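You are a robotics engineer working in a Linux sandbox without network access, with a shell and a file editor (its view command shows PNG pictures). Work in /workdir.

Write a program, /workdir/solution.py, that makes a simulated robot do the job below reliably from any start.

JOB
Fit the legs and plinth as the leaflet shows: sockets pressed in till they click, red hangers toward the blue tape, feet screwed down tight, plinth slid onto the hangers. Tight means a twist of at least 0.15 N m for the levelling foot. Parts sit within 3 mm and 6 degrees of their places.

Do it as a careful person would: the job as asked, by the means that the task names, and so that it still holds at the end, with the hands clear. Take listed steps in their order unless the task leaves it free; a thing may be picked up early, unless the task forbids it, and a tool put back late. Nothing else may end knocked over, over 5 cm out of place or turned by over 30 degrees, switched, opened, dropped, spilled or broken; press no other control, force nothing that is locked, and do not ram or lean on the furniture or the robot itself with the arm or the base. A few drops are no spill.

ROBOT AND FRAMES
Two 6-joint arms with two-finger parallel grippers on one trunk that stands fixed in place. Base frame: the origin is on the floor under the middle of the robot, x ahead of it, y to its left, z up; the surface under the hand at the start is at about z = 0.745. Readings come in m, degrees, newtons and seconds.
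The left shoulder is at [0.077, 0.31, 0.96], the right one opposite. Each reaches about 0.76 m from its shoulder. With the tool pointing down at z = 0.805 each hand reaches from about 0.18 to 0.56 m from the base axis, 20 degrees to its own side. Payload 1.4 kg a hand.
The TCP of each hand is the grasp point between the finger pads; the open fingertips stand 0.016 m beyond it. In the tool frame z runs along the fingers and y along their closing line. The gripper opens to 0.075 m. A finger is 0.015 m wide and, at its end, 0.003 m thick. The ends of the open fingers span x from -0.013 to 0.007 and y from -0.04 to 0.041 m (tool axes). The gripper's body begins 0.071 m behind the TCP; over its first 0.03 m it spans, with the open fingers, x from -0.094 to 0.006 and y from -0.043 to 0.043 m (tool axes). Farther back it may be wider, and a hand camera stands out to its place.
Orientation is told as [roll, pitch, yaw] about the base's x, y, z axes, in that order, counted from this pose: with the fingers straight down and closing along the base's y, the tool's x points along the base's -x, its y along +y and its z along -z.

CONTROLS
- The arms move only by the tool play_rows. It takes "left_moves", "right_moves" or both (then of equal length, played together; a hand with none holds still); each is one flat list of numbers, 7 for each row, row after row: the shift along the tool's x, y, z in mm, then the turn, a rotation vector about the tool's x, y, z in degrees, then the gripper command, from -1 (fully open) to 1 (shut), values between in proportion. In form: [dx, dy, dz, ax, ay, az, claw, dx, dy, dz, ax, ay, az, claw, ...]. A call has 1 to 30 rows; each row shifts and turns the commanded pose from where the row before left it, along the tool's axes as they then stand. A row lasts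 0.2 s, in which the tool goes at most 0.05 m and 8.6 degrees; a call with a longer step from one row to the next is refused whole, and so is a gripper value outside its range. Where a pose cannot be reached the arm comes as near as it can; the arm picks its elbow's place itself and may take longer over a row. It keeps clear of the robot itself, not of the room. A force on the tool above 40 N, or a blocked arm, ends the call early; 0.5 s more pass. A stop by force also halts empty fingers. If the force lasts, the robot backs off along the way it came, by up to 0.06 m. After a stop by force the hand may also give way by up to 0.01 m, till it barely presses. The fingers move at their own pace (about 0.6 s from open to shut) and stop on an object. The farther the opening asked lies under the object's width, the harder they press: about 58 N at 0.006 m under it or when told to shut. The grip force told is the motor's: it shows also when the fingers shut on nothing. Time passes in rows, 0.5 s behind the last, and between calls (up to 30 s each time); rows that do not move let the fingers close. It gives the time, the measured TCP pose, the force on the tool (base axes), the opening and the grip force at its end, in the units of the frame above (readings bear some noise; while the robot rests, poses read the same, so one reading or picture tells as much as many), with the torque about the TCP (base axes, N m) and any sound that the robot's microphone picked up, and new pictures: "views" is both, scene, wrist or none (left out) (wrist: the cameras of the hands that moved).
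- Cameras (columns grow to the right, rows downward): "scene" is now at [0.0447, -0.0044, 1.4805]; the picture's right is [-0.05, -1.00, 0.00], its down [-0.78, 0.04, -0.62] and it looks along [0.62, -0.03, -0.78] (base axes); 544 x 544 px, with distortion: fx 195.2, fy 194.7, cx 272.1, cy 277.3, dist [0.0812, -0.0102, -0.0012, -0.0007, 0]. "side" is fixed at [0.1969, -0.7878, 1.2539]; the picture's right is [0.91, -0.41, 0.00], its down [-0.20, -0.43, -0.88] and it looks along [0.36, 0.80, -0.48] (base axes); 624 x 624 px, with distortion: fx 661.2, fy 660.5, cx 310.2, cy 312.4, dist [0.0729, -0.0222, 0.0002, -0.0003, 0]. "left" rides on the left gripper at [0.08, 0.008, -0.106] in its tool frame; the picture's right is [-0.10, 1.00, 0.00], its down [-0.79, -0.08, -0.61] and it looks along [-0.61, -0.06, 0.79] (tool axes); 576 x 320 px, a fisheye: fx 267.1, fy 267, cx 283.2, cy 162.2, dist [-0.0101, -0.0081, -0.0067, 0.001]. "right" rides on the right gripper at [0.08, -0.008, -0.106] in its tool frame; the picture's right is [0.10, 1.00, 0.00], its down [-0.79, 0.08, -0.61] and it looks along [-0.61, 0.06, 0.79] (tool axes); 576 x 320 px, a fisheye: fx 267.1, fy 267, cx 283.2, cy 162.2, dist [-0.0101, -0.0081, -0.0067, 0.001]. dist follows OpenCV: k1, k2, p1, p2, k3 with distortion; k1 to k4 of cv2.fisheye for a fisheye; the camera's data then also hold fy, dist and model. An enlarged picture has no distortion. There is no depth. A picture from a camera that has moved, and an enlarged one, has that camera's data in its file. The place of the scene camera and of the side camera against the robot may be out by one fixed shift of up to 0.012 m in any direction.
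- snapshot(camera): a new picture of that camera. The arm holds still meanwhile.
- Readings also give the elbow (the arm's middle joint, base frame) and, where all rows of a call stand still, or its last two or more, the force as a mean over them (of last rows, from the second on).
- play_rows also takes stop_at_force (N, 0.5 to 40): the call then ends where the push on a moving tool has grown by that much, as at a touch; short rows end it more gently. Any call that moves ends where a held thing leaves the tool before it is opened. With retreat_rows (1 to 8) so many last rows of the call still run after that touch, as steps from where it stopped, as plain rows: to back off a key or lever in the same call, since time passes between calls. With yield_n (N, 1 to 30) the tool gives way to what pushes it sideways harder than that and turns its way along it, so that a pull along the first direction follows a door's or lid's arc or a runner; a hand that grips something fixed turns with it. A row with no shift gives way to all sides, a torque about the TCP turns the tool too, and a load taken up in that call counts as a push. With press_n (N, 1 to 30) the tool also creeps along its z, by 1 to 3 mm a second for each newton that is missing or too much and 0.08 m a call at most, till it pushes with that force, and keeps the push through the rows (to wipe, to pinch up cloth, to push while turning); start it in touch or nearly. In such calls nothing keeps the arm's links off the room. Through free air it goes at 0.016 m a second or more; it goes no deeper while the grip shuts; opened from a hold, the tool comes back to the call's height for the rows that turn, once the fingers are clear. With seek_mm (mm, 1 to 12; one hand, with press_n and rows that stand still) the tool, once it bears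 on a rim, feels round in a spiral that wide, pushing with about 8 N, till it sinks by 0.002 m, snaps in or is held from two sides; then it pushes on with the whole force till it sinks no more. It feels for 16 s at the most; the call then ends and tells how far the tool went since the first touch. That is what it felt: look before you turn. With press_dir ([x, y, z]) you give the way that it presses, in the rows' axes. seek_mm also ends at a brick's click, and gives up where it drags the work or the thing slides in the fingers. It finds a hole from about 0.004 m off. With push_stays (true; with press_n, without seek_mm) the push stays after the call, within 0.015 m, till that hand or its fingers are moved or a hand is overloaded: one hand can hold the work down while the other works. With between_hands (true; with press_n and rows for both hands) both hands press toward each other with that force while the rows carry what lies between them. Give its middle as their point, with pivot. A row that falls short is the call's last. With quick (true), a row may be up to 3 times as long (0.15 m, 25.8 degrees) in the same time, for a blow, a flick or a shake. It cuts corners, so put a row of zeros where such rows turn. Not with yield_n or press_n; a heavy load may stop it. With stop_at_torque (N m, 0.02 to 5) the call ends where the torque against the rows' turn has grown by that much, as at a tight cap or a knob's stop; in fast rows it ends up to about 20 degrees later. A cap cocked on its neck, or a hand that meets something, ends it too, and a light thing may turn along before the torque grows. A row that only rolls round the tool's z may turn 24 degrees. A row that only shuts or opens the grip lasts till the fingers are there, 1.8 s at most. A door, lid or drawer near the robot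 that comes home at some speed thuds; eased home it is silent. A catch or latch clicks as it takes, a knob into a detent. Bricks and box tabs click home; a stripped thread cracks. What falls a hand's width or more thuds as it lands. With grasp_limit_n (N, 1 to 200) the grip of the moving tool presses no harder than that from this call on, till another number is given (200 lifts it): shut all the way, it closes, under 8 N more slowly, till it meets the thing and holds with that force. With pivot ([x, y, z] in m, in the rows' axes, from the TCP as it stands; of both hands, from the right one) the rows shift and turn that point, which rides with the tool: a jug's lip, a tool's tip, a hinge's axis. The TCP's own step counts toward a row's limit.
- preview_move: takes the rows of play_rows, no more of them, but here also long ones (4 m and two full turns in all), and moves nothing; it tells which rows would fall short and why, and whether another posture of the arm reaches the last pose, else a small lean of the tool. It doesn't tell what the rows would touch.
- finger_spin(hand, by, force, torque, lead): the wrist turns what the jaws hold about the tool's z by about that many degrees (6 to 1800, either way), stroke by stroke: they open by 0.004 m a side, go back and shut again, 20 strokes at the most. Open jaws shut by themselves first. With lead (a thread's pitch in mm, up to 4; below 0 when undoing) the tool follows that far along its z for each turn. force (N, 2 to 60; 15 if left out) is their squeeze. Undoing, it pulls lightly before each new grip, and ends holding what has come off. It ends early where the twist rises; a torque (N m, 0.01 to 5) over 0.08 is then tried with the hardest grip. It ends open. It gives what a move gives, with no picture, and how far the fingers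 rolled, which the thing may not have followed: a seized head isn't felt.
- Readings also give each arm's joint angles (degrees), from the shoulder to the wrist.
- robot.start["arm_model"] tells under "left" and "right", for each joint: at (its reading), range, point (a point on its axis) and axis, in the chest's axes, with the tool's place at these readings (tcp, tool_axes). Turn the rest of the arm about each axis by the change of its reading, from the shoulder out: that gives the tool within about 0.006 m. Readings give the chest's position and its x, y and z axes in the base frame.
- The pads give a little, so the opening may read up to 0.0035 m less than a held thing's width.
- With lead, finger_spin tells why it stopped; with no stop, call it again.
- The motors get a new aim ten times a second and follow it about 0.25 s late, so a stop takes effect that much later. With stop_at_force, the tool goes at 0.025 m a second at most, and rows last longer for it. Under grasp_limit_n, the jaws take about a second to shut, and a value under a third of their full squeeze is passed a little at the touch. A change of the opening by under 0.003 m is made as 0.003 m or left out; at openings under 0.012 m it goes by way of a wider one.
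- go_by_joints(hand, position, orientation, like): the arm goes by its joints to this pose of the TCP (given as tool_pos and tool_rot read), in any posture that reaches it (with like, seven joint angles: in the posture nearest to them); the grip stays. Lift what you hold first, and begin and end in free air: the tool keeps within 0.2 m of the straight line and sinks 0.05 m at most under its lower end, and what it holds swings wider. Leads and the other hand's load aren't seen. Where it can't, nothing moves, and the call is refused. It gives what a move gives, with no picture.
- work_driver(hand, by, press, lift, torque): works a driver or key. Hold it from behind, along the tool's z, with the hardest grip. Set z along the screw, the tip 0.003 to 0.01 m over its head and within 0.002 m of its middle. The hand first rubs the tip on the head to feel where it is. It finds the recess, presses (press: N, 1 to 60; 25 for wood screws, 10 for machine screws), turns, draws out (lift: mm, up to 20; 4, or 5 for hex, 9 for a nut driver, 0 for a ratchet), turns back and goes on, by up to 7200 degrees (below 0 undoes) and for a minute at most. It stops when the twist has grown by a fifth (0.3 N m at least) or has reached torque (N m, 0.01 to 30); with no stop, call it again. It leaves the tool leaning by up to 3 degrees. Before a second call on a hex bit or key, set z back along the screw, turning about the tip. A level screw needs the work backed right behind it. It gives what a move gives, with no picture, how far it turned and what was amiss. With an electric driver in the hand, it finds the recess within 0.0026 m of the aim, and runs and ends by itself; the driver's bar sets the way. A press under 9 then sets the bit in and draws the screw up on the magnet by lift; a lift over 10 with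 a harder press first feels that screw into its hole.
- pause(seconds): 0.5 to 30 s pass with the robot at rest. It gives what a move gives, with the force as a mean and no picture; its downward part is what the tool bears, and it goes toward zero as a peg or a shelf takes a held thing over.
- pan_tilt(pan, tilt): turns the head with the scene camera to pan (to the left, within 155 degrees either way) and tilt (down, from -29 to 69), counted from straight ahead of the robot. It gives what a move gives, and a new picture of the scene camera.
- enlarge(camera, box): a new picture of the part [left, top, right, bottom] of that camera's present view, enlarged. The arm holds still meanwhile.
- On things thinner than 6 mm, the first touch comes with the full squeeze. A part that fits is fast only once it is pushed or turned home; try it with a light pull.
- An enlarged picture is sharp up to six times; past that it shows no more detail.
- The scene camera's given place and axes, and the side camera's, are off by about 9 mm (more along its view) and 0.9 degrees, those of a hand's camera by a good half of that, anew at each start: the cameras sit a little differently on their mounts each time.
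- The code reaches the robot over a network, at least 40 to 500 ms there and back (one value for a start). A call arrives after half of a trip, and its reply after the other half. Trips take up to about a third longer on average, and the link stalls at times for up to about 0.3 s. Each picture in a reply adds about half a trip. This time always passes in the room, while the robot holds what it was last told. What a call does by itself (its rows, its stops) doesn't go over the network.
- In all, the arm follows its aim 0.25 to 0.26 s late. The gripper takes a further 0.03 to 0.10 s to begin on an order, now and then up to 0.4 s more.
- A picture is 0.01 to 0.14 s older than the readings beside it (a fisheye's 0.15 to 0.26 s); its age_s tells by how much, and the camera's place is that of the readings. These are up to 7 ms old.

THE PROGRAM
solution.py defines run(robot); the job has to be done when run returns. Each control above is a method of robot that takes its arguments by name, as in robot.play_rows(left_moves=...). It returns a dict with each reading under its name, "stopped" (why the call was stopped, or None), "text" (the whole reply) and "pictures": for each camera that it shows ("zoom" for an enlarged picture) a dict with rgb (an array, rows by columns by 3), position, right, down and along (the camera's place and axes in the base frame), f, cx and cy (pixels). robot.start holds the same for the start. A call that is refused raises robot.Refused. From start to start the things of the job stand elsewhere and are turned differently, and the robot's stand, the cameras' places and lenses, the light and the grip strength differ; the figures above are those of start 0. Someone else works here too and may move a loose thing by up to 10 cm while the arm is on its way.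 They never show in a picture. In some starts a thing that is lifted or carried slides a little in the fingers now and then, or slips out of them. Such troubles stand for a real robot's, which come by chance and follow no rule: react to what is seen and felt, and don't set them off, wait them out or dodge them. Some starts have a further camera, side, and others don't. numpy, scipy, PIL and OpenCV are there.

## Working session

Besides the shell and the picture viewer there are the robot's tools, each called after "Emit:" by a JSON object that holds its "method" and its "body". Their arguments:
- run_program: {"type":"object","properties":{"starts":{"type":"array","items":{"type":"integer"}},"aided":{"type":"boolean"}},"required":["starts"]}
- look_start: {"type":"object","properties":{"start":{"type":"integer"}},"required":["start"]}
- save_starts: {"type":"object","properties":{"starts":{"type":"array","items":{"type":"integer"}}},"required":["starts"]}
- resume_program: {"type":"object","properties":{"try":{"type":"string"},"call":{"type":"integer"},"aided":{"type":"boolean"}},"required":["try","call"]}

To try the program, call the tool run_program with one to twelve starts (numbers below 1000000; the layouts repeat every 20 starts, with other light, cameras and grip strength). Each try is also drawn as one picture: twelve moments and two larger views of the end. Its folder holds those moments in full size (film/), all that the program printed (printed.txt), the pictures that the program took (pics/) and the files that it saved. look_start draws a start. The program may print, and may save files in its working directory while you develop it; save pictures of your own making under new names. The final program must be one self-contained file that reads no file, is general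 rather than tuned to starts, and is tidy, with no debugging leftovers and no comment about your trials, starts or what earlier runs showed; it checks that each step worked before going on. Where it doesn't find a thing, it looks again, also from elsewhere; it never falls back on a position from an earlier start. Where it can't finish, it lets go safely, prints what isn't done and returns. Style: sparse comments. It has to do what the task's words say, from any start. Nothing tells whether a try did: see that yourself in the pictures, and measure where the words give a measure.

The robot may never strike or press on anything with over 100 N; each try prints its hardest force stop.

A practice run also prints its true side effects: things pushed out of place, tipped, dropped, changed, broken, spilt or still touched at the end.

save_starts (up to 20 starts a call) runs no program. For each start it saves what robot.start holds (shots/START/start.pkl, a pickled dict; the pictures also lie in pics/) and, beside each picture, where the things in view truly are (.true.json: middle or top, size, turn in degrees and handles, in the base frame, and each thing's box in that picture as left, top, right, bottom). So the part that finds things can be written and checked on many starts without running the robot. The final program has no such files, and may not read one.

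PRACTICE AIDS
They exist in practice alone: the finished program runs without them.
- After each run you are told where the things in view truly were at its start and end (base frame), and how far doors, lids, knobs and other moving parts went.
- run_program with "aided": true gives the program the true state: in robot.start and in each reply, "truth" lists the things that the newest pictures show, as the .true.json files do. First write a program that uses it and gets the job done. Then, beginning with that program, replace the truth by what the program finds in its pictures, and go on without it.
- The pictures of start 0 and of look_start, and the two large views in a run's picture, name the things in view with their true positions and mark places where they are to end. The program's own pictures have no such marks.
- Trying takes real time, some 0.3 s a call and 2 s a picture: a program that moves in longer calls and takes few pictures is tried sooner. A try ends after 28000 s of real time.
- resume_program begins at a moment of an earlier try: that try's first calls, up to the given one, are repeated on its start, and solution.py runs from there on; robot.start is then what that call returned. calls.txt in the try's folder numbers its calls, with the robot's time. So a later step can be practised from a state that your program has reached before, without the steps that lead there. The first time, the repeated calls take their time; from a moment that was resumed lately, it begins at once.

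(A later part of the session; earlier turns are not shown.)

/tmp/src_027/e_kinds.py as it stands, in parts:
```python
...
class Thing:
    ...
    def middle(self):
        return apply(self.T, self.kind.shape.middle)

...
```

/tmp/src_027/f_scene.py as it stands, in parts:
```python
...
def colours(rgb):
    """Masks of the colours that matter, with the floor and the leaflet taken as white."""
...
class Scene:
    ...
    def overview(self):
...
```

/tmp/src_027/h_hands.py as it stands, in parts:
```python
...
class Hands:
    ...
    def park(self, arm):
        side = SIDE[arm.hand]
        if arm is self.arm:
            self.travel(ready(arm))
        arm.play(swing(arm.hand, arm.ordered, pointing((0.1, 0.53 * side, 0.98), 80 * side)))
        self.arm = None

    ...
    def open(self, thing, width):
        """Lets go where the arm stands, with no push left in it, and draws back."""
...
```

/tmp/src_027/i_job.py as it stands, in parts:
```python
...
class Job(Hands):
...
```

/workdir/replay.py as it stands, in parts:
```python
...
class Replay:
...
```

Emit:
{"method": "run_program", "body": {"starts": [307,304,305,309,312,314,300,306,301,315]}}

```text
start 307: the program ran to its end; ended at 2169 s after 1211 calls; force stops 0; side effects: none; picture: runs/027_start307/film.png
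truly, at the start (base frame, m): upturned unit floor middle [0.414, 0.109, 0.765], turned -91.0 degrees; square leg post middle [0.254, 0.204, 0.793], turned -71.0 degrees; square leg post middle [0.262, 0.293, 0.793], turned -14.0 degrees; square leg post middle [0.494, 0.293, 0.793], turned 62.0 degrees; square leg post middle [0.306, 0.592, 0.758], turned -6.0 degrees; plinth hanger middle [0.243, 0.0, 0.762], turned 137.0 degrees; plinth hanger middle [0.342, -0.161, 0.762], turned 79.0 degrees; short plinth middle [0.523, -0.302, 0.798], turned 25.0 degrees; knock in leg socket middle [0.498, 0.452, 0.772], turned 107.0 degrees; knock in leg socket middle [0.53, 0.367, 0.772], turned -144.0 degrees; knock in leg socket middle [0.244, 0.403, 0.768], turned -71.0 degrees; knock in leg socket middle [0.365, 0.541, 0.768], turned 168.0 degrees; levelling foot middle [0.215, -0.142, 0.767], turned -87.0 degrees; levelling foot middle [0.427, -0.143, 0.769], turned 68.0 degrees; levelling foot middle [0.566, -0.132, 0.759], turned 86.0 degrees; levelling foot middle [0.33, -0.305, 0.769], turned 96.0 degrees
truly, at the end (base frame, m): upturned unit floor middle [0.412, 0.111, 0.765], turned -91.0 degrees; square leg post middle [0.463, 0.026, 0.817], turned 0.0 degrees; square leg post middle [0.336, 0.027, 0.817], turned -92.0 degrees; square leg post middle [0.464, 0.196, 0.817], turned 90.0 degrees; square leg post middle [0.338, 0.197, 0.817], turned 88.0 degrees; plinth hanger middle [0.47, 0.027, 0.808], turned -89.0 degrees; plinth hanger middle [0.472, 0.197, 0.808], turned -90.0 degrees; short plinth middle [0.501, 0.112, 0.818], turned -90.0 degrees; knock in leg socket middle [0.336, 0.027, 0.782], turned -91.0 degrees; knock in leg socket middle [0.463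, 0.026, 0.782], turned 179.0 degrees; knock in leg socket middle [0.465, 0.196, 0.782], turned -91.0 degrees; knock in leg socket middle [0.338, 0.197, 0.782], turned -1.0 degrees; levelling foot middle [0.336, 0.027, 0.855], turned -6.0 degrees; levelling foot middle [0.463, 0.026, 0.855], turned 53.0 degrees; levelling foot middle [0.464, 0.196, 0.855], turned -150.0 degrees; levelling foot middle [0.338, 0.197, 0.855], turned -112.0 degrees

start 304: the program ran to its end; ended at 2059 s after 1134 calls; force stops 0; side effects: none; picture: runs/027_start304/film.png
truly, at the start (base frame, m): upturned unit floor middle [0.433, 0.06, 0.765], turned -13.0 degrees; square leg post middle [0.52, 0.25, 0.793], turned -122.0 degrees; square leg post middle [0.39, 0.463, 0.793], turned 22.0 degrees; square leg post middle [0.303, 0.383, 0.793], turned 21.0 degrees; square leg post middle [0.574, 0.24, 0.793], turned 12.0 degrees; plinth hanger middle [0.318, -0.133, 0.762], turned -77.0 degrees; plinth hanger middle [0.363, -0.255, 0.762], turned -28.0 degrees; short plinth middle [0.45, -0.321, 0.798], turned -180.0 degrees; knock in leg socket middle [0.588, 0.313, 0.772], turned 38.0 degrees; knock in leg socket middle [0.46, 0.483, 0.768], turned -98.0 degrees; knock in leg socket middle [0.545, 0.418, 0.772], turned 21.0 degrees; knock in leg socket middle [0.455, 0.275, 0.773], turned -90.0 degrees; levelling foot middle [0.55, -0.14, 0.769], turned -90.0 degrees; levelling foot middle [0.552, -0.256, 0.769], turned 145.0 degrees; levelling foot middle [0.46, -0.164, 0.769], turned -48.0 degrees; levelling foot middle [0.448, -0.267, 0.768], turned -173.0 degrees
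truly, at the end (base frame, m): upturned unit floor middle [0.427, 0.063, 0.765], turned -13.0 degrees; square leg post middle [0.356, 0.133, 0.817], turned 166.0 degrees; square leg post middle [0.521, 0.094, 0.817], turned -103.0 degrees; square leg post middle [0.492, -0.029, 0.817], turned 75.0 degrees; square leg post middle [0.327, 0.009, 0.817], turned 166.0 degrees; plinth hanger middle [0.523, 0.102, 0.808], turned -16.0 degrees; plinth hanger middle [0.358, 0.141, 0.808], turned -15.0 degrees; short plinth middle [0.45, 0.151, 0.818], turned -13.0 degrees; knock in leg socket middle [0.521, 0.095, 0.782], turned -13.0 degrees; knock in leg socket middle [0.327, 0.009, 0.782], turned 167.0 degrees; knock in leg socket middle [0.492, -0.029, 0.782], turned -13.0 degrees; knock in leg socket middle [0.355, 0.133, 0.782], turned 167.0 degrees; levelling foot middle [0.327, 0.009, 0.855], turned -98.0 degrees; levelling foot middle [0.492, -0.029, 0.855], turned -140.0 degrees; levelling foot middle [0.356, 0.133, 0.855], turned -17.0 degrees; levelling foot middle [0.521, 0.094, 0.855], turned 158.0 degrees

start 305: the program ran to its end; ended at 2157 s after 1208 calls; force stops 0; side effects: none; picture: runs/027_start305/film.png
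truly, at the start (base frame, m): upturned unit floor middle [0.513, 0.101, 0.765], turned -89.0 degrees; square leg post middle [0.47, 0.519, 0.793], turned -93.0 degrees; square leg post middle [0.34, 0.279, 0.793], turned 156.0 degrees; square leg post middle [0.442, 0.339, 0.793], turned -90.0 degrees; square leg post middle [0.682, 0.331, 0.777], turned -178.0 degrees; plinth hanger middle [0.345, -0.101, 0.762], turned -43.0 degrees; plinth hanger middle [0.451, -0.176, 0.762], turned -160.0 degrees; short plinth middle [0.507, -0.28, 0.798], turned -179.0 degrees; knock in leg socket middle [0.34, 0.382, 0.768], turned 92.0 degrees; knock in leg socket middle [0.587, 0.318, 0.773], turned -89.0 degrees; knock in leg socket middle [0.488, 0.453, 0.772], turned -166.0 degrees; knock in leg socket middle [0.401, 0.504, 0.772], turned -92.0 degrees; levelling foot middle [0.428, -0.087, 0.768], turned 159.0 degrees; levelling foot middle [0.652, -0.155, 0.768], turned 131.0 degrees; levelling foot middle [0.328, 0.085, 0.759], turned -47.0 degrees; levelling foot middle [0.525, -0.207, 0.769], turned -19.0 degrees
truly, at the end (base frame, m): upturned unit floor middle [0.441, 0.135, 0.765], turned -89.0 degrees; square leg post middle [0.368, 0.048, 0.817], turned 180.0 degrees; square leg post middle [0.495, 0.051, 0.817], turned 1.0 degrees; square leg post middle [0.49, 0.221, 0.817], turned 1.0 degrees; square leg post middle [0.364, 0.218, 0.817], turned 90.0 degrees; plinth hanger middle [0.502, 0.051, 0.808], turned -89.0 degrees; plinth hanger middle [0.497, 0.221, 0.808], turned -89.0 degrees; short plinth middle [0.529, 0.136, 0.818], turned -89.0 degrees; knock in leg socket middle [0.495, 0.051, 0.782], turned 1.0 degrees; knock in leg socket middle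 [0.491, 0.221, 0.782], turned -179.0 degrees; knock in leg socket middle [0.364, 0.218, 0.782], turned -179.0 degrees; knock in leg socket middle [0.368, 0.048, 0.782], turned 91.0 degrees; levelling foot middle [0.49, 0.221, 0.855], turned 103.0 degrees; levelling foot middle [0.364, 0.218, 0.855], turned -28.0 degrees; levelling foot middle [0.495, 0.051, 0.855], turned 110.0 degrees; levelling foot middle [0.368, 0.048, 0.855], turned -32.0 degrees

start 309: the program ran to its end; ended at 2185 s after 1093 calls; force stops 0; side effects: none; picture: runs/027_start309/film.png
truly, at the start (base frame, m): upturned unit floor middle [0.413, 0.097, 0.765], turned -90.0 degrees; square leg post middle [0.367, 0.578, 0.758], turned 66.0 degrees; square leg post middle [0.355, 0.402, 0.793], turned -179.0 degrees; square leg post middle [0.302, 0.479, 0.793], turned -95.0 degrees; square leg post middle [0.417, 0.378, 0.793], turned -63.0 degrees; plinth hanger middle [0.261, -0.099, 0.762], turned -61.0 degrees; plinth hanger middle [0.352, -0.233, 0.762], turned 88.0 degrees; short plinth middle [0.4, -0.283, 0.798], turned -180.0 degrees; knock in leg socket middle [0.242, 0.351, 0.768], turned 110.0 degrees; knock in leg socket middle [0.527, 0.286, 0.772], turned 46.0 degrees; knock in leg socket middle [0.56, 0.414, 0.768], turned -6.0 degrees; knock in leg socket middle [0.446, 0.503, 0.772], turned -92.0 degrees; levelling foot middle [0.566, -0.165, 0.759], turned -136.0 degrees; levelling foot middle [0.467, -0.161, 0.769], turned 1.0 degrees; levelling foot middle [0.357, -0.144, 0.768], turned -14.0 degrees; levelling foot middle [0.289, -0.177, 0.768], turned -99.0 degrees
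truly, at the end (base frame, m): upturned unit floor middle [0.336, 0.08, 0.765], turned -102.0 degrees; square leg post middle [0.245, 0.012, 0.817], turned -13.0 degrees; square leg post middle [0.28, 0.178, 0.817], turned 77.0 degrees; square leg post middle [0.369, -0.014, 0.817], turned 168.0 degrees; square leg post middle [0.404, 0.152, 0.817], turned 168.0 degrees; plinth hanger middle [0.411, 0.15, 0.808], turned -102.0 degrees; plinth hanger middle [0.376, -0.016, 0.808], turned -102.0 degrees; short plinth middle [0.424, 0.061, 0.818], turned -102.0 degrees; knock in leg socket middle [0.369, -0.014, 0.782], turned 78.0 degrees; knock in leg socket middle [0.245, 0.012, 0.782], turned 78.0 degrees; knock in leg socket middle [0.404, 0.152, 0.782], turned -12.0 degrees; knock in leg socket middle [0.28, 0.178, 0.782], turned 168.0 degrees; levelling foot middle [0.28, 0.178, 0.855], turned -75.0 degrees; levelling foot middle [0.245, 0.012, 0.855], turned -10.0 degrees; levelling foot middle [0.369, -0.014, 0.855], turned -87.0 degrees; levelling foot middle [0.404, 0.152, 0.855], turned 114.0 degrees

start 312: the program ran to its end; ended at 2215 s after 1149 calls; force stops 0; side effects: none; picture: runs/027_start312/film.png
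truly, at the start (base frame, m): upturned unit floor middle [0.475, 0.011, 0.765], turned -91.0 degrees; square leg post middle [0.286, 0.25, 0.784], turned -92.0 degrees; square leg post middle [0.339, 0.321, 0.793], turned -165.0 degrees; square leg post middle [0.306, -0.033, 0.793], turned -43.0 degrees; square leg post middle [0.333, 0.207, 0.793], turned 89.0 degrees; plinth hanger middle [0.297, -0.25, 0.761], turned 65.0 degrees; plinth hanger middle [0.34, -0.354, 0.762], turned -152.0 degrees; short plinth middle [0.58, -0.412, 0.798], turned 19.0 degrees; knock in leg socket middle [0.322, 0.435, 0.768], turned -145.0 degrees; knock in leg socket middle [0.558, 0.225, 0.773], turned -91.0 degrees; knock in leg socket middle [0.436, 0.342, 0.773], turned -154.0 degrees; knock in leg socket middle [0.468, 0.226, 0.773], turned -91.0 degrees; levelling foot middle [0.558, -0.19, 0.769], turned -91.0 degrees; levelling foot middle [0.599, -0.281, 0.768], turned -136.0 degrees; levelling foot middle [0.478, -0.189, 0.769], turned -91.0 degrees; levelling foot middle [0.44, -0.269, 0.769], turned 81.0 degrees
truly, at the end (base frame, m): upturned unit floor middle [0.396, 0.048, 0.765], turned -102.0 degrees; square leg post middle [0.341, 0.147, 0.817], turned 167.0 degrees; square leg post middle [0.305, -0.019, 0.817], turned 76.0 degrees; square leg post middle [0.429, -0.046, 0.817], turned -12.0 degrees; square leg post middle [0.464, 0.121, 0.817], turned 78.0 degrees; plinth hanger middle [0.436, -0.047, 0.808], turned -102.0 degrees; plinth hanger middle [0.472, 0.119, 0.808], turned -102.0 degrees; short plinth middle [0.483, 0.029, 0.818], turned -102.0 degrees; knock in leg socket middle [0.305, -0.019, 0.782], turned -12.0 degrees; knock in leg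 socket middle [0.429, -0.046, 0.782], turned -102.0 degrees; knock in leg socket middle [0.465, 0.12, 0.782], turned -102.0 degrees; knock in leg socket middle [0.341, 0.147, 0.782], turned -102.0 degrees; levelling foot middle [0.304, -0.019, 0.855], turned -104.0 degrees; levelling foot middle [0.341, 0.147, 0.855], turned -47.0 degrees; levelling foot middle [0.429, -0.046, 0.855], turned -103.0 degrees; levelling foot middle [0.464, 0.121, 0.855], turned -47.0 degrees

start 314: the program ran to its end; ended at 2175 s after 1381 calls; force stops 0; side effects: none; picture: runs/027_start314/film.png
truly, at the start (base frame, m): upturned unit floor middle [0.515, -0.095, 0.765], turned -89.0 degrees; square leg post middle [0.493, 0.176, 0.793], turned 114.0 degrees; square leg post middle [0.415, 0.157, 0.793], turned 6.0 degrees; square leg post middle [0.401, 0.381, 0.758], turned -179.0 degrees; square leg post middle [0.621, 0.078, 0.793], turned -122.0 degrees; plinth hanger middle [0.348, -0.108, 0.762], turned 166.0 degrees; plinth hanger middle [0.43, -0.392, 0.762], turned -52.0 degrees; short plinth middle [0.584, -0.507, 0.798], turned 19.0 degrees; knock in leg socket middle [0.557, 0.31, 0.772], turned 110.0 degrees; knock in leg socket middle [0.346, 0.102, 0.768], turned -179.0 degrees; knock in leg socket middle [0.599, 0.18, 0.772], turned -114.0 degrees; knock in leg socket middle [0.361, 0.339, 0.768], turned -84.0 degrees; levelling foot middle [0.329, -0.301, 0.759], turned -89.0 degrees; levelling foot middle [0.634, -0.405, 0.769], turned 179.0 degrees; levelling foot middle [0.522, -0.295, 0.769], turned -89.0 degrees; levelling foot middle [0.499, -0.356, 0.769], turned 5.0 degrees
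truly, at the end (base frame, m): upturned unit floor middle [0.447, -0.134, 0.765], turned -92.0 degrees; square leg post middle [0.496, -0.221, 0.817], turned -92.0 degrees; square leg post middle [0.501, -0.051, 0.817], turned -2.0 degrees; square leg post middle [0.369, -0.217, 0.817], turned -3.0 degrees; square leg post middle [0.374, -0.047, 0.817], turned 177.0 degrees; plinth hanger middle [0.508, -0.051, 0.808], turned -93.0 degrees; plinth hanger middle [0.503, -0.221, 0.808], turned -92.0 degrees; short plinth middle [0.535, -0.139, 0.818], turned -92.0 degrees; knock in leg socket middle [0.374, -0.047, 0.782], turned 88.0 degrees; knock in leg socket middle [0.369, -0.217, 0.782], turned 88.0 degrees; knock in leg socket middle [0.501, -0.051, 0.782], turned -92.0 degrees; knock in leg socket middle [0.497, -0.22, 0.782], turned 178.0 degrees; levelling foot middle [0.501, -0.051, 0.855], turned -47.0 degrees; levelling foot middle [0.369, -0.217, 0.855], turned -168.0 degrees; levelling foot middle [0.496, -0.221, 0.855], turned -49.0 degrees; levelling foot middle [0.374, -0.047, 0.855], turned -179.0 degrees

start 300: the program ran to its end; ended at 80 s after 189 calls; force stops 0; side effects: none; picture: runs/027_start300/film.png
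truly, at the start (base frame, m): upturned unit floor middle [0.517, -0.01, 0.765], turned -94.0 degrees; square leg post middle [0.562, 0.248, 0.793], turned -9.0 degrees; square leg post middle [0.431, 0.195, 0.793], turned 44.0 degrees; square leg post middle [0.526, 0.348, 0.793], turned 71.0 degrees; square leg post middle [0.356, 0.234, 0.793], turned -1.0 degrees; plinth hanger middle [0.383, -0.244, 0.762], turned -170.0 degrees; plinth hanger middle [0.454, -0.301, 0.762], turned -27.0 degrees; short plinth middle [0.497, -0.403, 0.798], turned 179.0 degrees; knock in leg socket middle [0.352, 0.385, 0.768], turned 53.0 degrees; knock in leg socket middle [0.645, 0.336, 0.772], turned -64.0 degrees; knock in leg socket middle [0.428, 0.286, 0.772], turned -30.0 degrees; knock in leg socket middle [0.642, 0.256, 0.772], turned -154.0 degrees; levelling foot middle [0.599, -0.224, 0.769], turned -91.0 degrees; levelling foot middle [0.357, -0.317, 0.768], turned 0.0 degrees; levelling foot middle [0.519, -0.223, 0.769], turned -91.0 degrees; levelling foot middle [0.518, -0.303, 0.769], turned -91.0 degrees
truly, at the end (base frame, m): upturned unit floor middle [0.517, -0.01, 0.765], turned -94.0 degrees; square leg post middle [0.562, 0.248, 0.793], turned -9.0 degrees; square leg post middle [0.431, 0.195, 0.793], turned 44.0 degrees; square leg post middle [0.526, 0.348, 0.793], turned 71.0 degrees; square leg post middle [0.356, 0.234, 0.793], turned -1.0 degrees; plinth hanger middle [0.383, -0.244, 0.762], turned -170.0 degrees; plinth hanger middle [0.454, -0.301, 0.762], turned -27.0 degrees; short plinth middle [0.497, -0.403, 0.798], turned 179.0 degrees; knock in leg socket middle [0.352, 0.385, 0.768], turned 53.0 degrees; knock in leg socket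 middle [0.645, 0.336, 0.772], turned -64.0 degrees; knock in leg socket middle [0.428, 0.286, 0.772], turned -30.0 degrees; knock in leg socket middle [0.642, 0.256, 0.772], turned -154.0 degrees; levelling foot middle [0.599, -0.224, 0.769], turned -91.0 degrees; levelling foot middle [0.357, -0.317, 0.768], turned 0.0 degrees; levelling foot middle [0.519, -0.223, 0.769], turned -91.0 degrees; levelling foot middle [0.518, -0.303, 0.769], turned -91.0 degrees
Giving up: the floor is not to be seen
Not done: 4 x socket, 4 x post, 2 x hanger, 4 x foot, 1 x plinth

start 306: the program ran to its end; ended at 2225 s after 1157 calls; force stops 0; side effects: none; picture: runs/027_start306/film.png
truly, at the start (base frame, m): upturned unit floor middle [0.456, 0.079, 0.765], turned -91.0 degrees; square leg post middle [0.519, 0.409, 0.793], turned -2.0 degrees; square leg post middle [0.307, 0.121, 0.793], turned -178.0 degrees; square leg post middle [0.389, 0.351, 0.793], turned -37.0 degrees; square leg post middle [0.341, 0.316, 0.793], turned 16.0 degrees; plinth hanger middle [0.407, -0.14, 0.762], turned -150.0 degrees; plinth hanger middle [0.377, -0.21, 0.762], turned -94.0 degrees; short plinth middle [0.435, -0.302, 0.798], turned 179.0 degrees; knock in leg socket middle [0.459, 0.467, 0.772], turned 39.0 degrees; knock in leg socket middle [0.283, 0.218, 0.768], turned 81.0 degrees; knock in leg socket middle [0.295, 0.449, 0.772], turned -61.0 degrees; knock in leg socket middle [0.552, 0.464, 0.772], turned -100.0 degrees; levelling foot middle [0.571, -0.136, 0.769], turned 34.0 degrees; levelling foot middle [0.537, -0.203, 0.769], turned -91.0 degrees; levelling foot middle [0.484, -0.138, 0.769], turned -80.0 degrees; levelling foot middle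 [0.475, -0.249, 0.768], turned -105.0 degrees
truly, at the end (base frame, m): upturned unit floor middle [0.367, 0.08, 0.765], turned -110.0 degrees; square leg post middle [0.444, 0.143, 0.817], turned 160.0 degrees; square leg post middle [0.268, 0.026, 0.817], turned -20.0 degrees; square leg post middle [0.387, -0.017, 0.817], turned 160.0 degrees; square leg post middle [0.325, 0.186, 0.817], turned -111.0 degrees; plinth hanger middle [0.451, 0.141, 0.808], turned -110.0 degrees; plinth hanger middle [0.394, -0.02, 0.808], turned -110.0 degrees; short plinth middle [0.451, 0.05, 0.818], turned -109.0 degrees; knock in leg socket middle [0.268, 0.026, 0.782], turned -110.0 degrees; knock in leg socket middle [0.387, -0.017, 0.782], turned -20.0 degrees; knock in leg socket middle [0.325, 0.186, 0.782], turned 160.0 degrees; knock in leg socket middle [0.444, 0.143, 0.782], turned 70.0 degrees; levelling foot middle [0.325, 0.186, 0.855], turned 107.0 degrees; levelling foot middle [0.268, 0.026, 0.855], turned -107.0 degrees; levelling foot middle [0.387, -0.017, 0.855], turned 110.0 degrees; levelling foot middle [0.444, 0.143, 0.855], turned -45.0 degrees

start 301: the program ran to its end; ended at 3236 s after 1632 calls; force stops 0; side effects: none; picture: runs/027_start301/film.png
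truly, at the start (base frame, m): upturned unit floor middle [0.565, -0.04, 0.765], turned -90.0 degrees; square leg post middle [0.604, 0.152, 0.793], turned 105.0 degrees; square leg post middle [0.409, 0.194, 0.793], turned -72.0 degrees; square leg post middle [0.397, 0.306, 0.793], turned 64.0 degrees; square leg post middle [0.766, 0.306, 0.758], turned 11.0 degrees; plinth hanger middle [0.4, -0.038, 0.762], turned -148.0 degrees; plinth hanger middle [0.502, -0.317, 0.762], turned -176.0 degrees; short plinth middle [0.55, -0.421, 0.798], turned 180.0 degrees; knock in leg socket middle [0.648, 0.328, 0.772], turned 7.0 degrees; knock in leg socket middle [0.519, 0.39, 0.768], turned 85.0 degrees; knock in leg socket middle [0.468, 0.27, 0.772], turned 117.0 degrees; knock in leg socket middle [0.513, 0.169, 0.773], turned 117.0 degrees; levelling foot middle [0.415, -0.233, 0.768], turned -171.0 degrees; levelling foot middle [0.686, -0.348, 0.768], turned -9.0 degrees; levelling foot middle [0.568, -0.277, 0.769], turned 39.0 degrees; levelling foot middle [0.577, -0.366, 0.768], turned -14.0 degrees
truly, at the end (base frame, m): upturned unit floor middle [0.449, -0.037, 0.765], turned -117.0 degrees; square leg post middle [0.42, 0.073, 0.817], turned 62.0 degrees; square leg post middle [0.458, -0.136, 0.817], turned 152.0 degrees; square leg post middle [0.534, 0.016, 0.817], turned 64.0 degrees; square leg post middle [0.344, -0.079, 0.817], turned 153.0 degrees; plinth hanger middle [0.465, -0.139, 0.808], turned -118.0 degrees; plinth hanger middle [0.54, 0.013, 0.808], turned -116.0 degrees; short plinth middle [0.461, -0.457, 0.798], turned 175.0 degrees; knock in leg socket middle [0.534, 0.016, 0.782], turned -27.0 degrees; knock in leg socket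 middle [0.42, 0.073, 0.782], turned -27.0 degrees; knock in leg socket middle [0.344, -0.079, 0.782], turned -117.0 degrees; knock in leg socket middle [0.458, -0.136, 0.782], turned 153.0 degrees; levelling foot middle [0.534, 0.016, 0.855], turned -137.0 degrees; levelling foot middle [0.344, -0.079, 0.855], turned -40.0 degrees; levelling foot middle [0.458, -0.136, 0.855], turned 100.0 degrees; levelling foot middle [0.42, 0.073, 0.855], turned 76.0 degrees
Giving up: the arm cannot get there
Not done: 1 x plinth

start 315: the program ran to its end; ended at 1926 s after 1026 calls; force stops 0; side effects: none; picture: runs/027_start315/film.png
truly, at the start (base frame, m): upturned unit floor middle [0.348, 0.074, 0.765], turned 180.0 degrees; square leg post middle [0.546, 0.268, 0.793], turned -172.0 degrees; square leg post middle [0.37, 0.291, 0.793], turned -106.0 degrees; square leg post middle [0.26, 0.425, 0.793], turned -20.0 degrees; square leg post middle [0.492, 0.224, 0.795], turned -59.0 degrees; plinth hanger middle [0.324, -0.079, 0.762], turned 92.0 degrees; plinth hanger middle [0.254, -0.181, 0.762], turned -24.0 degrees; short plinth middle [0.401, -0.278, 0.798], turned 180.0 degrees; knock in leg socket middle [0.568, 0.458, 0.768], turned 25.0 degrees; knock in leg socket middle [0.372, 0.371, 0.772], turned 89.0 degrees; knock in leg socket middle [0.382, 0.468, 0.772], turned -64.0 degrees; knock in leg socket middle [0.247, 0.24, 0.768], turned -152.0 degrees; levelling foot middle [0.535, -0.102, 0.769], turned 25.0 degrees; levelling foot middle [0.553, -0.216, 0.768], turned -94.0 degrees; levelling foot middle [0.422, -0.097, 0.769], turned -90.0 degrees; levelling foot middle [0.39, -0.191, 0.769], turned -79.0 degrees
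truly, at the end (base frame, m): upturned unit floor middle [0.346, 0.072, 0.765], turned 180.0 degrees; square leg post middle [0.261, 0.021, 0.817], turned 0.0 degrees; square leg post middle [0.431, 0.02, 0.817], turned -179.0 degrees; square leg post middle [0.432, 0.146, 0.817], turned 178.0 degrees; square leg post middle [0.262, 0.148, 0.817], turned 178.0 degrees; plinth hanger middle [0.431, 0.011, 0.808], turned -179.0 degrees; plinth hanger middle [0.261, 0.012, 0.808], turned 180.0 degrees; short plinth middle [0.346, -0.02, 0.818], turned 180.0 degrees; knock in leg socket middle [0.432, 0.146, 0.782], turned 180.0 degrees; knock in leg socket middle [0.262, 0.148, 0.782], turned 0.0 degrees; knock in leg socket middle [0.261, 0.021, 0.782], turned 180.0 degrees; knock in leg socket middle [0.431, 0.02, 0.782], turned 180.0 degrees; levelling foot middle [0.431, 0.02, 0.855], turned 16.0 degrees; levelling foot middle [0.262, 0.148, 0.855], turned 13.0 degrees; levelling foot middle [0.432, 0.146, 0.855], turned 161.0 degrees; levelling foot middle [0.261, 0.021, 0.855], turned -80.0 degrees
```

```bash
cd /workdir; cat runs/027_start300/log.txt | cut -c1-200 | head -20; ls runs/027_start300/pics | head -12; grep -n "STEP plinth" runs/027_start301/log.txt | head -1; python3 - <<'E'
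import cv2,numpy as np,glob
f=sorted(glob.glob('/workdir/runs/027_start300/pics/*.png'))
a=[x for x in f if 'scene' in x][1];z=[x for x in f if 'zoom' in x][:3]
cv2.imwrite('/tmp/a.png',np.hstack([cv2.resize(cv2.imread(x),(480,480)) for x in [a]+z]))
E
```

```text
[13 8] TROUBLE the floor is not to be seen
[35 14] TROUBLE the floor is not to be seen
[57 23] TROUBLE the floor is not to be seen
[79 32] TROUBLE the floor is not to be seen
[101 41] TROUBLE the floor is not to be seen
[123 49] TROUBLE the floor is not to be seen
[145 58] TROUBLE the floor is not to be seen
[167 67] TROUBLE the floor is not to be seen
[189 76] TROUBLE the floor is not to be seen
[189 76] DONE [0, 0, 0, 0, 0, 0, 0, 0, 0, 0, 0, 0, 0, 0, 0]
[189 76] END real 277.24 cpu 19.42
000_left.json
000_left.png
000_right.json
000_right.png
000_scene.json
000_scene.png
000_side.json
000_side.png
004_scene.json
004_scene.png
005_zoom.json
005_zoom.png
639:[1297 2408] STEP plinth 14
```

View /tmp/a.png

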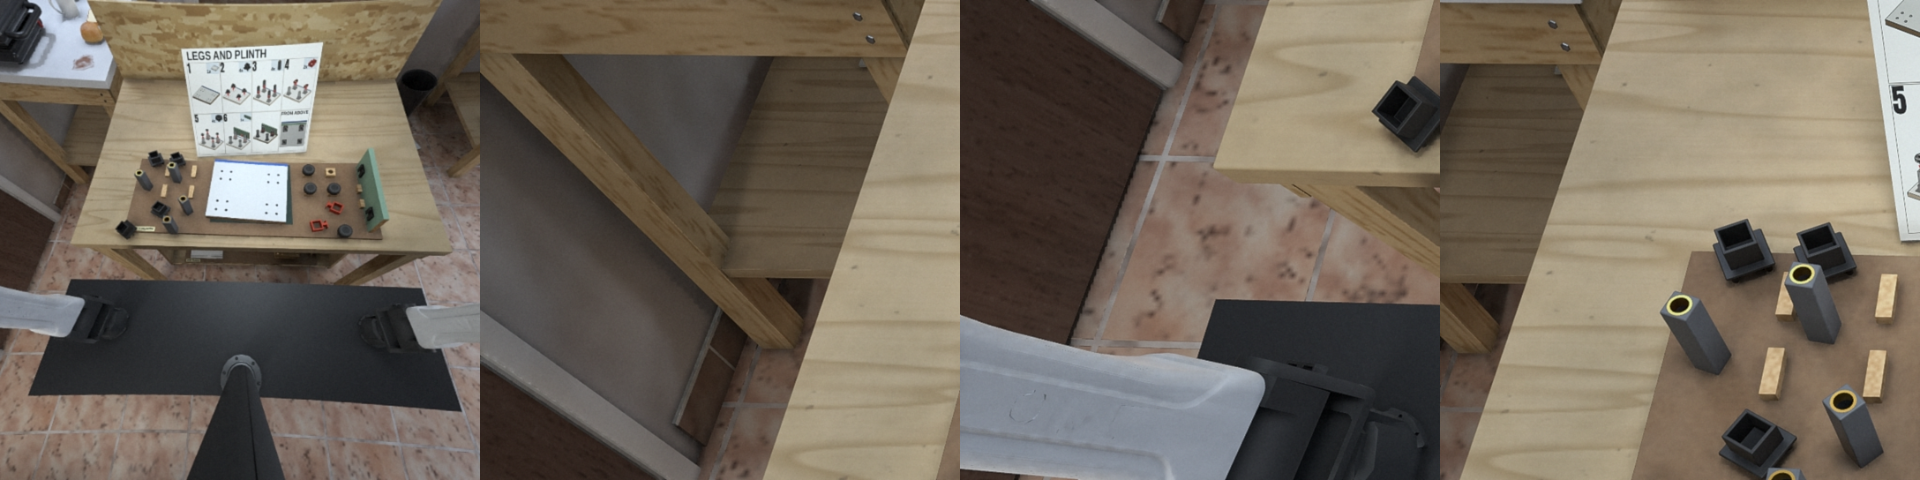

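```bash
cd /workdir && n=$(grep -n "STEP plinth" runs/027_start301/log.txt | head -1 | cut -d: -f1); tail -n +$n runs/027_start301/log.txt | grep -v "still" | cut -c1-250 | head -70; grep "TROUBLE\|DRAG" runs/027_start301/log.txt | cut -c1-150
```

```text
[1297 2408] STEP plinth 14
[1297 2408]   board effort 13.53 15.21
[1297 2408] TROUBLE no plinth can be brought to its place
[1311 2420]     #262 SURVEY board [0.48 0.  ] -110.97 0.88 missing [0, 0, 0, 0, 1] []
[1311 2420] STEP plinth 14
[1311 2420]   board effort 14.32 15.35
[1311 2420] TROUBLE no plinth can be brought to its place
[1320 2420]     #263 SURVEY board [0.48 0.  ] -110.97 0.88 missing [0, 0, 0, 0, 1] []
[1323 2445]     MORE missing [0, 0, 0, 0, 1] []
[1325 2450]     MORE missing [0, 0, 0, 0, 1] []
[1327 2456]     MORE missing [0, 0, 0, 0, 1] []
[1329 2460]     MORE missing [0, 0, 0, 0, 1] []
[1331 2467]     MORE missing [0, 0, 0, 0, 1] []
[1333 2474]     MORE missing [0, 0, 0, 0, 1] []
[1338 2489]     MORE missing [0, 0, 0, 0, 1] []
[1340 2495]     MORE missing [0, 0, 0, 0, 1] []
[1342 2502]     MORE missing [0, 0, 0, 0, 1] []
[1344 2506]     MORE missing [0, 0, 0, 0, 1] []
[1347 2520] TROUBLE the arm cannot get there
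[1361 2531]     #264 SURVEY board [ 0.47 -0.02] -112.81 0.88 missing [0, 0, 0, 0, 1] []
[1364 2548]     MORE missing [0, 0, 0, 0, 1] []
[1366 2552]     MORE missing [0, 0, 0, 0, 1] []
[1368 2558]     MORE missing [0, 0, 0, 0, 1] []
[1370 2562]     MORE missing [0, 0, 0, 0, 1] []
[1375 2578]     MORE missing [0, 0, 0, 0, 1] []
[1380 2594]     MORE missing [0, 0, 0, 0, 1] []
[1385 2609]     MORE missing [0, 0, 0, 0, 1] []
[1387 2620]     MORE missing [0, 0, 0, 0, 1] []
[1389 2627]     MORE missing [0, 0, 0, 0, 1] []
[1391 2632]     MORE missing [0, 0, 0, 0, 1] []
[1394 2643] TROUBLE the arm cannot get there
[1408 2654]     #265 SURVEY board [ 0.45 -0.03] -115.42 0.88 missing [0, 0, 0, 0, 1] []
[1411 2670]     MORE missing [0, 0, 0, 0, 1] []
[1413 2675]     MORE missing [0, 0, 0, 0, 1] []
[1415 2681]     MORE missing [0, 0, 0, 0, 1] []
[1417 2685]     MORE missing [0, 0, 0, 0, 1] []
[1422 2698]     MORE missing [0, 0, 0, 0, 1] []
[1427 2711]     MORE missing [0, 0, 0, 0, 1] []
[1432 2729]     MORE missing [0, 0, 0, 0, 1] []
[1434 2737]     MORE missing [0, 0, 0, 0, 1] []
[1436 2744]     MORE missing [0, 0, 0, 0, 1] []
[1438 2749]     MORE missing [0, 0, 0, 0, 1] []
[1441 2760] TROUBLE the arm cannot get there
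[1455 2771]     #266 SURVEY board [ 0.45 -0.03] -115.47 0.88 missing [0, 0, 0, 0, 1] []
[1458 2787]     MORE missing [0, 0, 0, 0, 1] []
[1460 2791]     MORE missing [0, 0, 0, 0, 1] []
[1462 2797]     MORE missing [0, 0, 0, 0, 1] []
[1464 2801]     MORE missing [0, 0, 0, 0, 1] []
[1469 2815]     MORE missing [0, 0, 0, 0, 1] []
[1474 2829]     MORE missing [0, 0, 0, 0, 1] []
[1479 2847]     MORE missing [0, 0, 0, 0, 1] []
[1481 2855]     MORE missing [0, 0, 0, 0, 1] []
[1483 2862]     MORE missing [0, 0, 0, 0, 1] []
[1485 2867]     MORE missing [0, 0, 0, 0, 1] []
[1488 2878] TROUBLE the arm cannot get there
[1502 2889]     #267 SURVEY board [ 0.45 -0.03] -116.28 0.89 missing [0, 0, 0, 0, 1] []
[1505 2905]     MORE missing [0, 0, 0, 0, 1] []
[1507 2909]     MORE missing [0, 0, 0, 0, 1] []
[1509 2915]     MORE missing [0, 0, 0, 0, 1] []
[1511 2919]     MORE missing [0, 0, 0, 0, 1] []
[1516 2933]     MORE missing [0, 0, 0, 0, 1] []
[1521 2947]     MORE missing [0, 0, 0, 0, 1] []
[1526 2962]     MORE missing [0, 0, 0, 0, 1] []
[1528 2972]     MORE missing [0, 0, 0, 0, 1] []
[1530 2979]     MORE missing [0, 0, 0, 0, 1] []
[1532 2984]     MORE missing [0, 0, 0, 0, 1] []
[1535 2996] TROUBLE the arm cannot get there
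[1549 3006]     #268 SURVEY board [ 0.44 -0.03] -116.29 0.89 missing [0, 0, 0, 0, 1] []
[1552 3023]     MORE missing [0, 0, 0, 0, 1] []
[1554 3028]     MORE missing [0, 0, 0, 0, 1] []
[165 338] DRAG right [-80.  40.   0.   0.   0. -20.]
[545 1057] TROUBLE the arm cannot get there
[992 1859] TROUBLE the floor is not where it was
[1297 2408] TROUBLE no plinth can be brought to its place
[1311 2420] TROUBLE no plinth can be brought to its place
[1347 2520] TROUBLE the arm cannot get there
[1394 2643] TROUBLE the arm cannot get there
[1441 2760] TROUBLE the arm cannot get there
[1488 2878] TROUBLE the arm cannot get there
[1535 2996] TROUBLE the arm cannot get there
[1582 3115] TROUBLE the arm cannot get there
[1629 3232] TROUBLE the arm cannot get there
```

```bash
cd /workdir && ls shots | wc -l; ls shots | sort -n | tr '\n' ' '; cat all20.sh; grep "SURVEY" runs/027_start301/log.txt | head -8 | cut -c1-200; cat > /tmp/m.py <<'E'
exec(open('/workdir/replay.py').read())
out=[]
for run in ('027_start300','027_start301'):
    R=Replay(run);job=Job(R)
    for arm in job.arms: job.park(arm)
    v=job.scene.overview();m=colours(v.rgb)
    pickle.dump((v.rgb,),open(f'/tmp/{run}.pkl','wb'))
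    rgb=cv2.GaussianBlur(v.rgb,(0,0),1.0);middle=rgb[::4,300:-300:4].reshape(-1,3)
    print(run,'paper',np.median(middle[middle[:,2]>=np.percentile(middle[:,2],90)],axis=0),{k:int(x.sum()) for k,x in m.items()})
    c=np.zeros(v.rgb.shape,np.uint8)
    for k,col in dict(white=(255,255,255),grey=(120,120,120),red=(0,0,255),green=(0,255,0),blue=(255,0,0)).items(): c[m[k]]=col
    out.append(np.hstack([np.clip(v.rgb,0,255).astype(np.uint8)[:,:,::-1],c]))
cv2.imwrite('/tmp/a.png',cv2.resize(np.vstack(out),None,fx=.7,fy=.7,interpolation=cv2.INTER_AREA))
E
python3 /tmp/m.py
```

```text
47
0 scene0.pkl scene1.pkl scene10.pkl scene11.pkl scene12.pkl scene13.pkl scene14.pkl scene15.pkl scene16.pkl scene17.pkl scene18.pkl scene19.pkl scene2.pkl scene3.pkl scene4.pkl scene5.pkl scene6.pkl scene7.pkl scene8.pkl scene9.pkl 1 2 3 4 5 6 7 8 9 10 11 12 13 14 15 16 17 18 19 21 41 101 121 141 161 181 (python3 t20.py 0 1 2 3 4 5 6 7 8 9 > /tmp/o1 2>&1 &  python3 t20.py 10 11 12 13 14 15 16 17 18 19 > /tmp/o2 2>&1; wait); cat /tmp/o1 /tmp/o2 | sed 's/array//g' | cut -c1-330
[18 8]     #1 SURVEY board [ 0.56 -0.03] -89.76 0.94 missing [0, 1, 0, 0, 1] [('post', 'any way', 0.72), ('socket', 'any way', 0.7), ('socket', 'any way', 0.69)]
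[51 94]     #12 SURVEY board [ 0.56 -0.03] -89.77 0.95 missing [0, 0, 0, 0, 1] [('socket', 'any way', 0.74), ('post', 'any way', 0.73), ('post', 'any way', 0.75), ('socket', 'any way', 0.7), ('post', 
[189 371]     #37 SURVEY board [ 0.49 -0.  ] -111.54 0.97 missing [0, 0, 0, 0, 1] [('post', 'any way', 0.75), ('post', 'any way', 0.73), ('post', 'any way', 0.71)]
[566 1088]     #115 SURVEY board [0.48 0.  ] -109.69 0.88 missing [0, 0, 0, 0, 1] []
[1006 1874]     #205 SURVEY board [0.48 0.  ] -110.16 0.89 missing [0, 0, 0, 0, 1] []
[1311 2420]     #262 SURVEY board [0.48 0.  ] -110.97 0.88 missing [0, 0, 0, 0, 1] []
[1320 2420]     #263 SURVEY board [0.48 0.  ] -110.97 0.88 missing [0, 0, 0, 0, 1] []
[1361 2531]     #264 SURVEY board [ 0.47 -0.02] -112.81 0.88 missing [0, 0, 0, 0, 1] []
027_start300 paper [236.646 252.597 267.607] {'white': 139930, 'grey': 155299, 'red': 4523, 'green': 29208, 'blue': 3294}
027_start301 paper [292.464 301.522 296.506] {'white': 115168, 'grey': 114455, 'red': 4001, 'green': 2315, 'blue': 2669}
```

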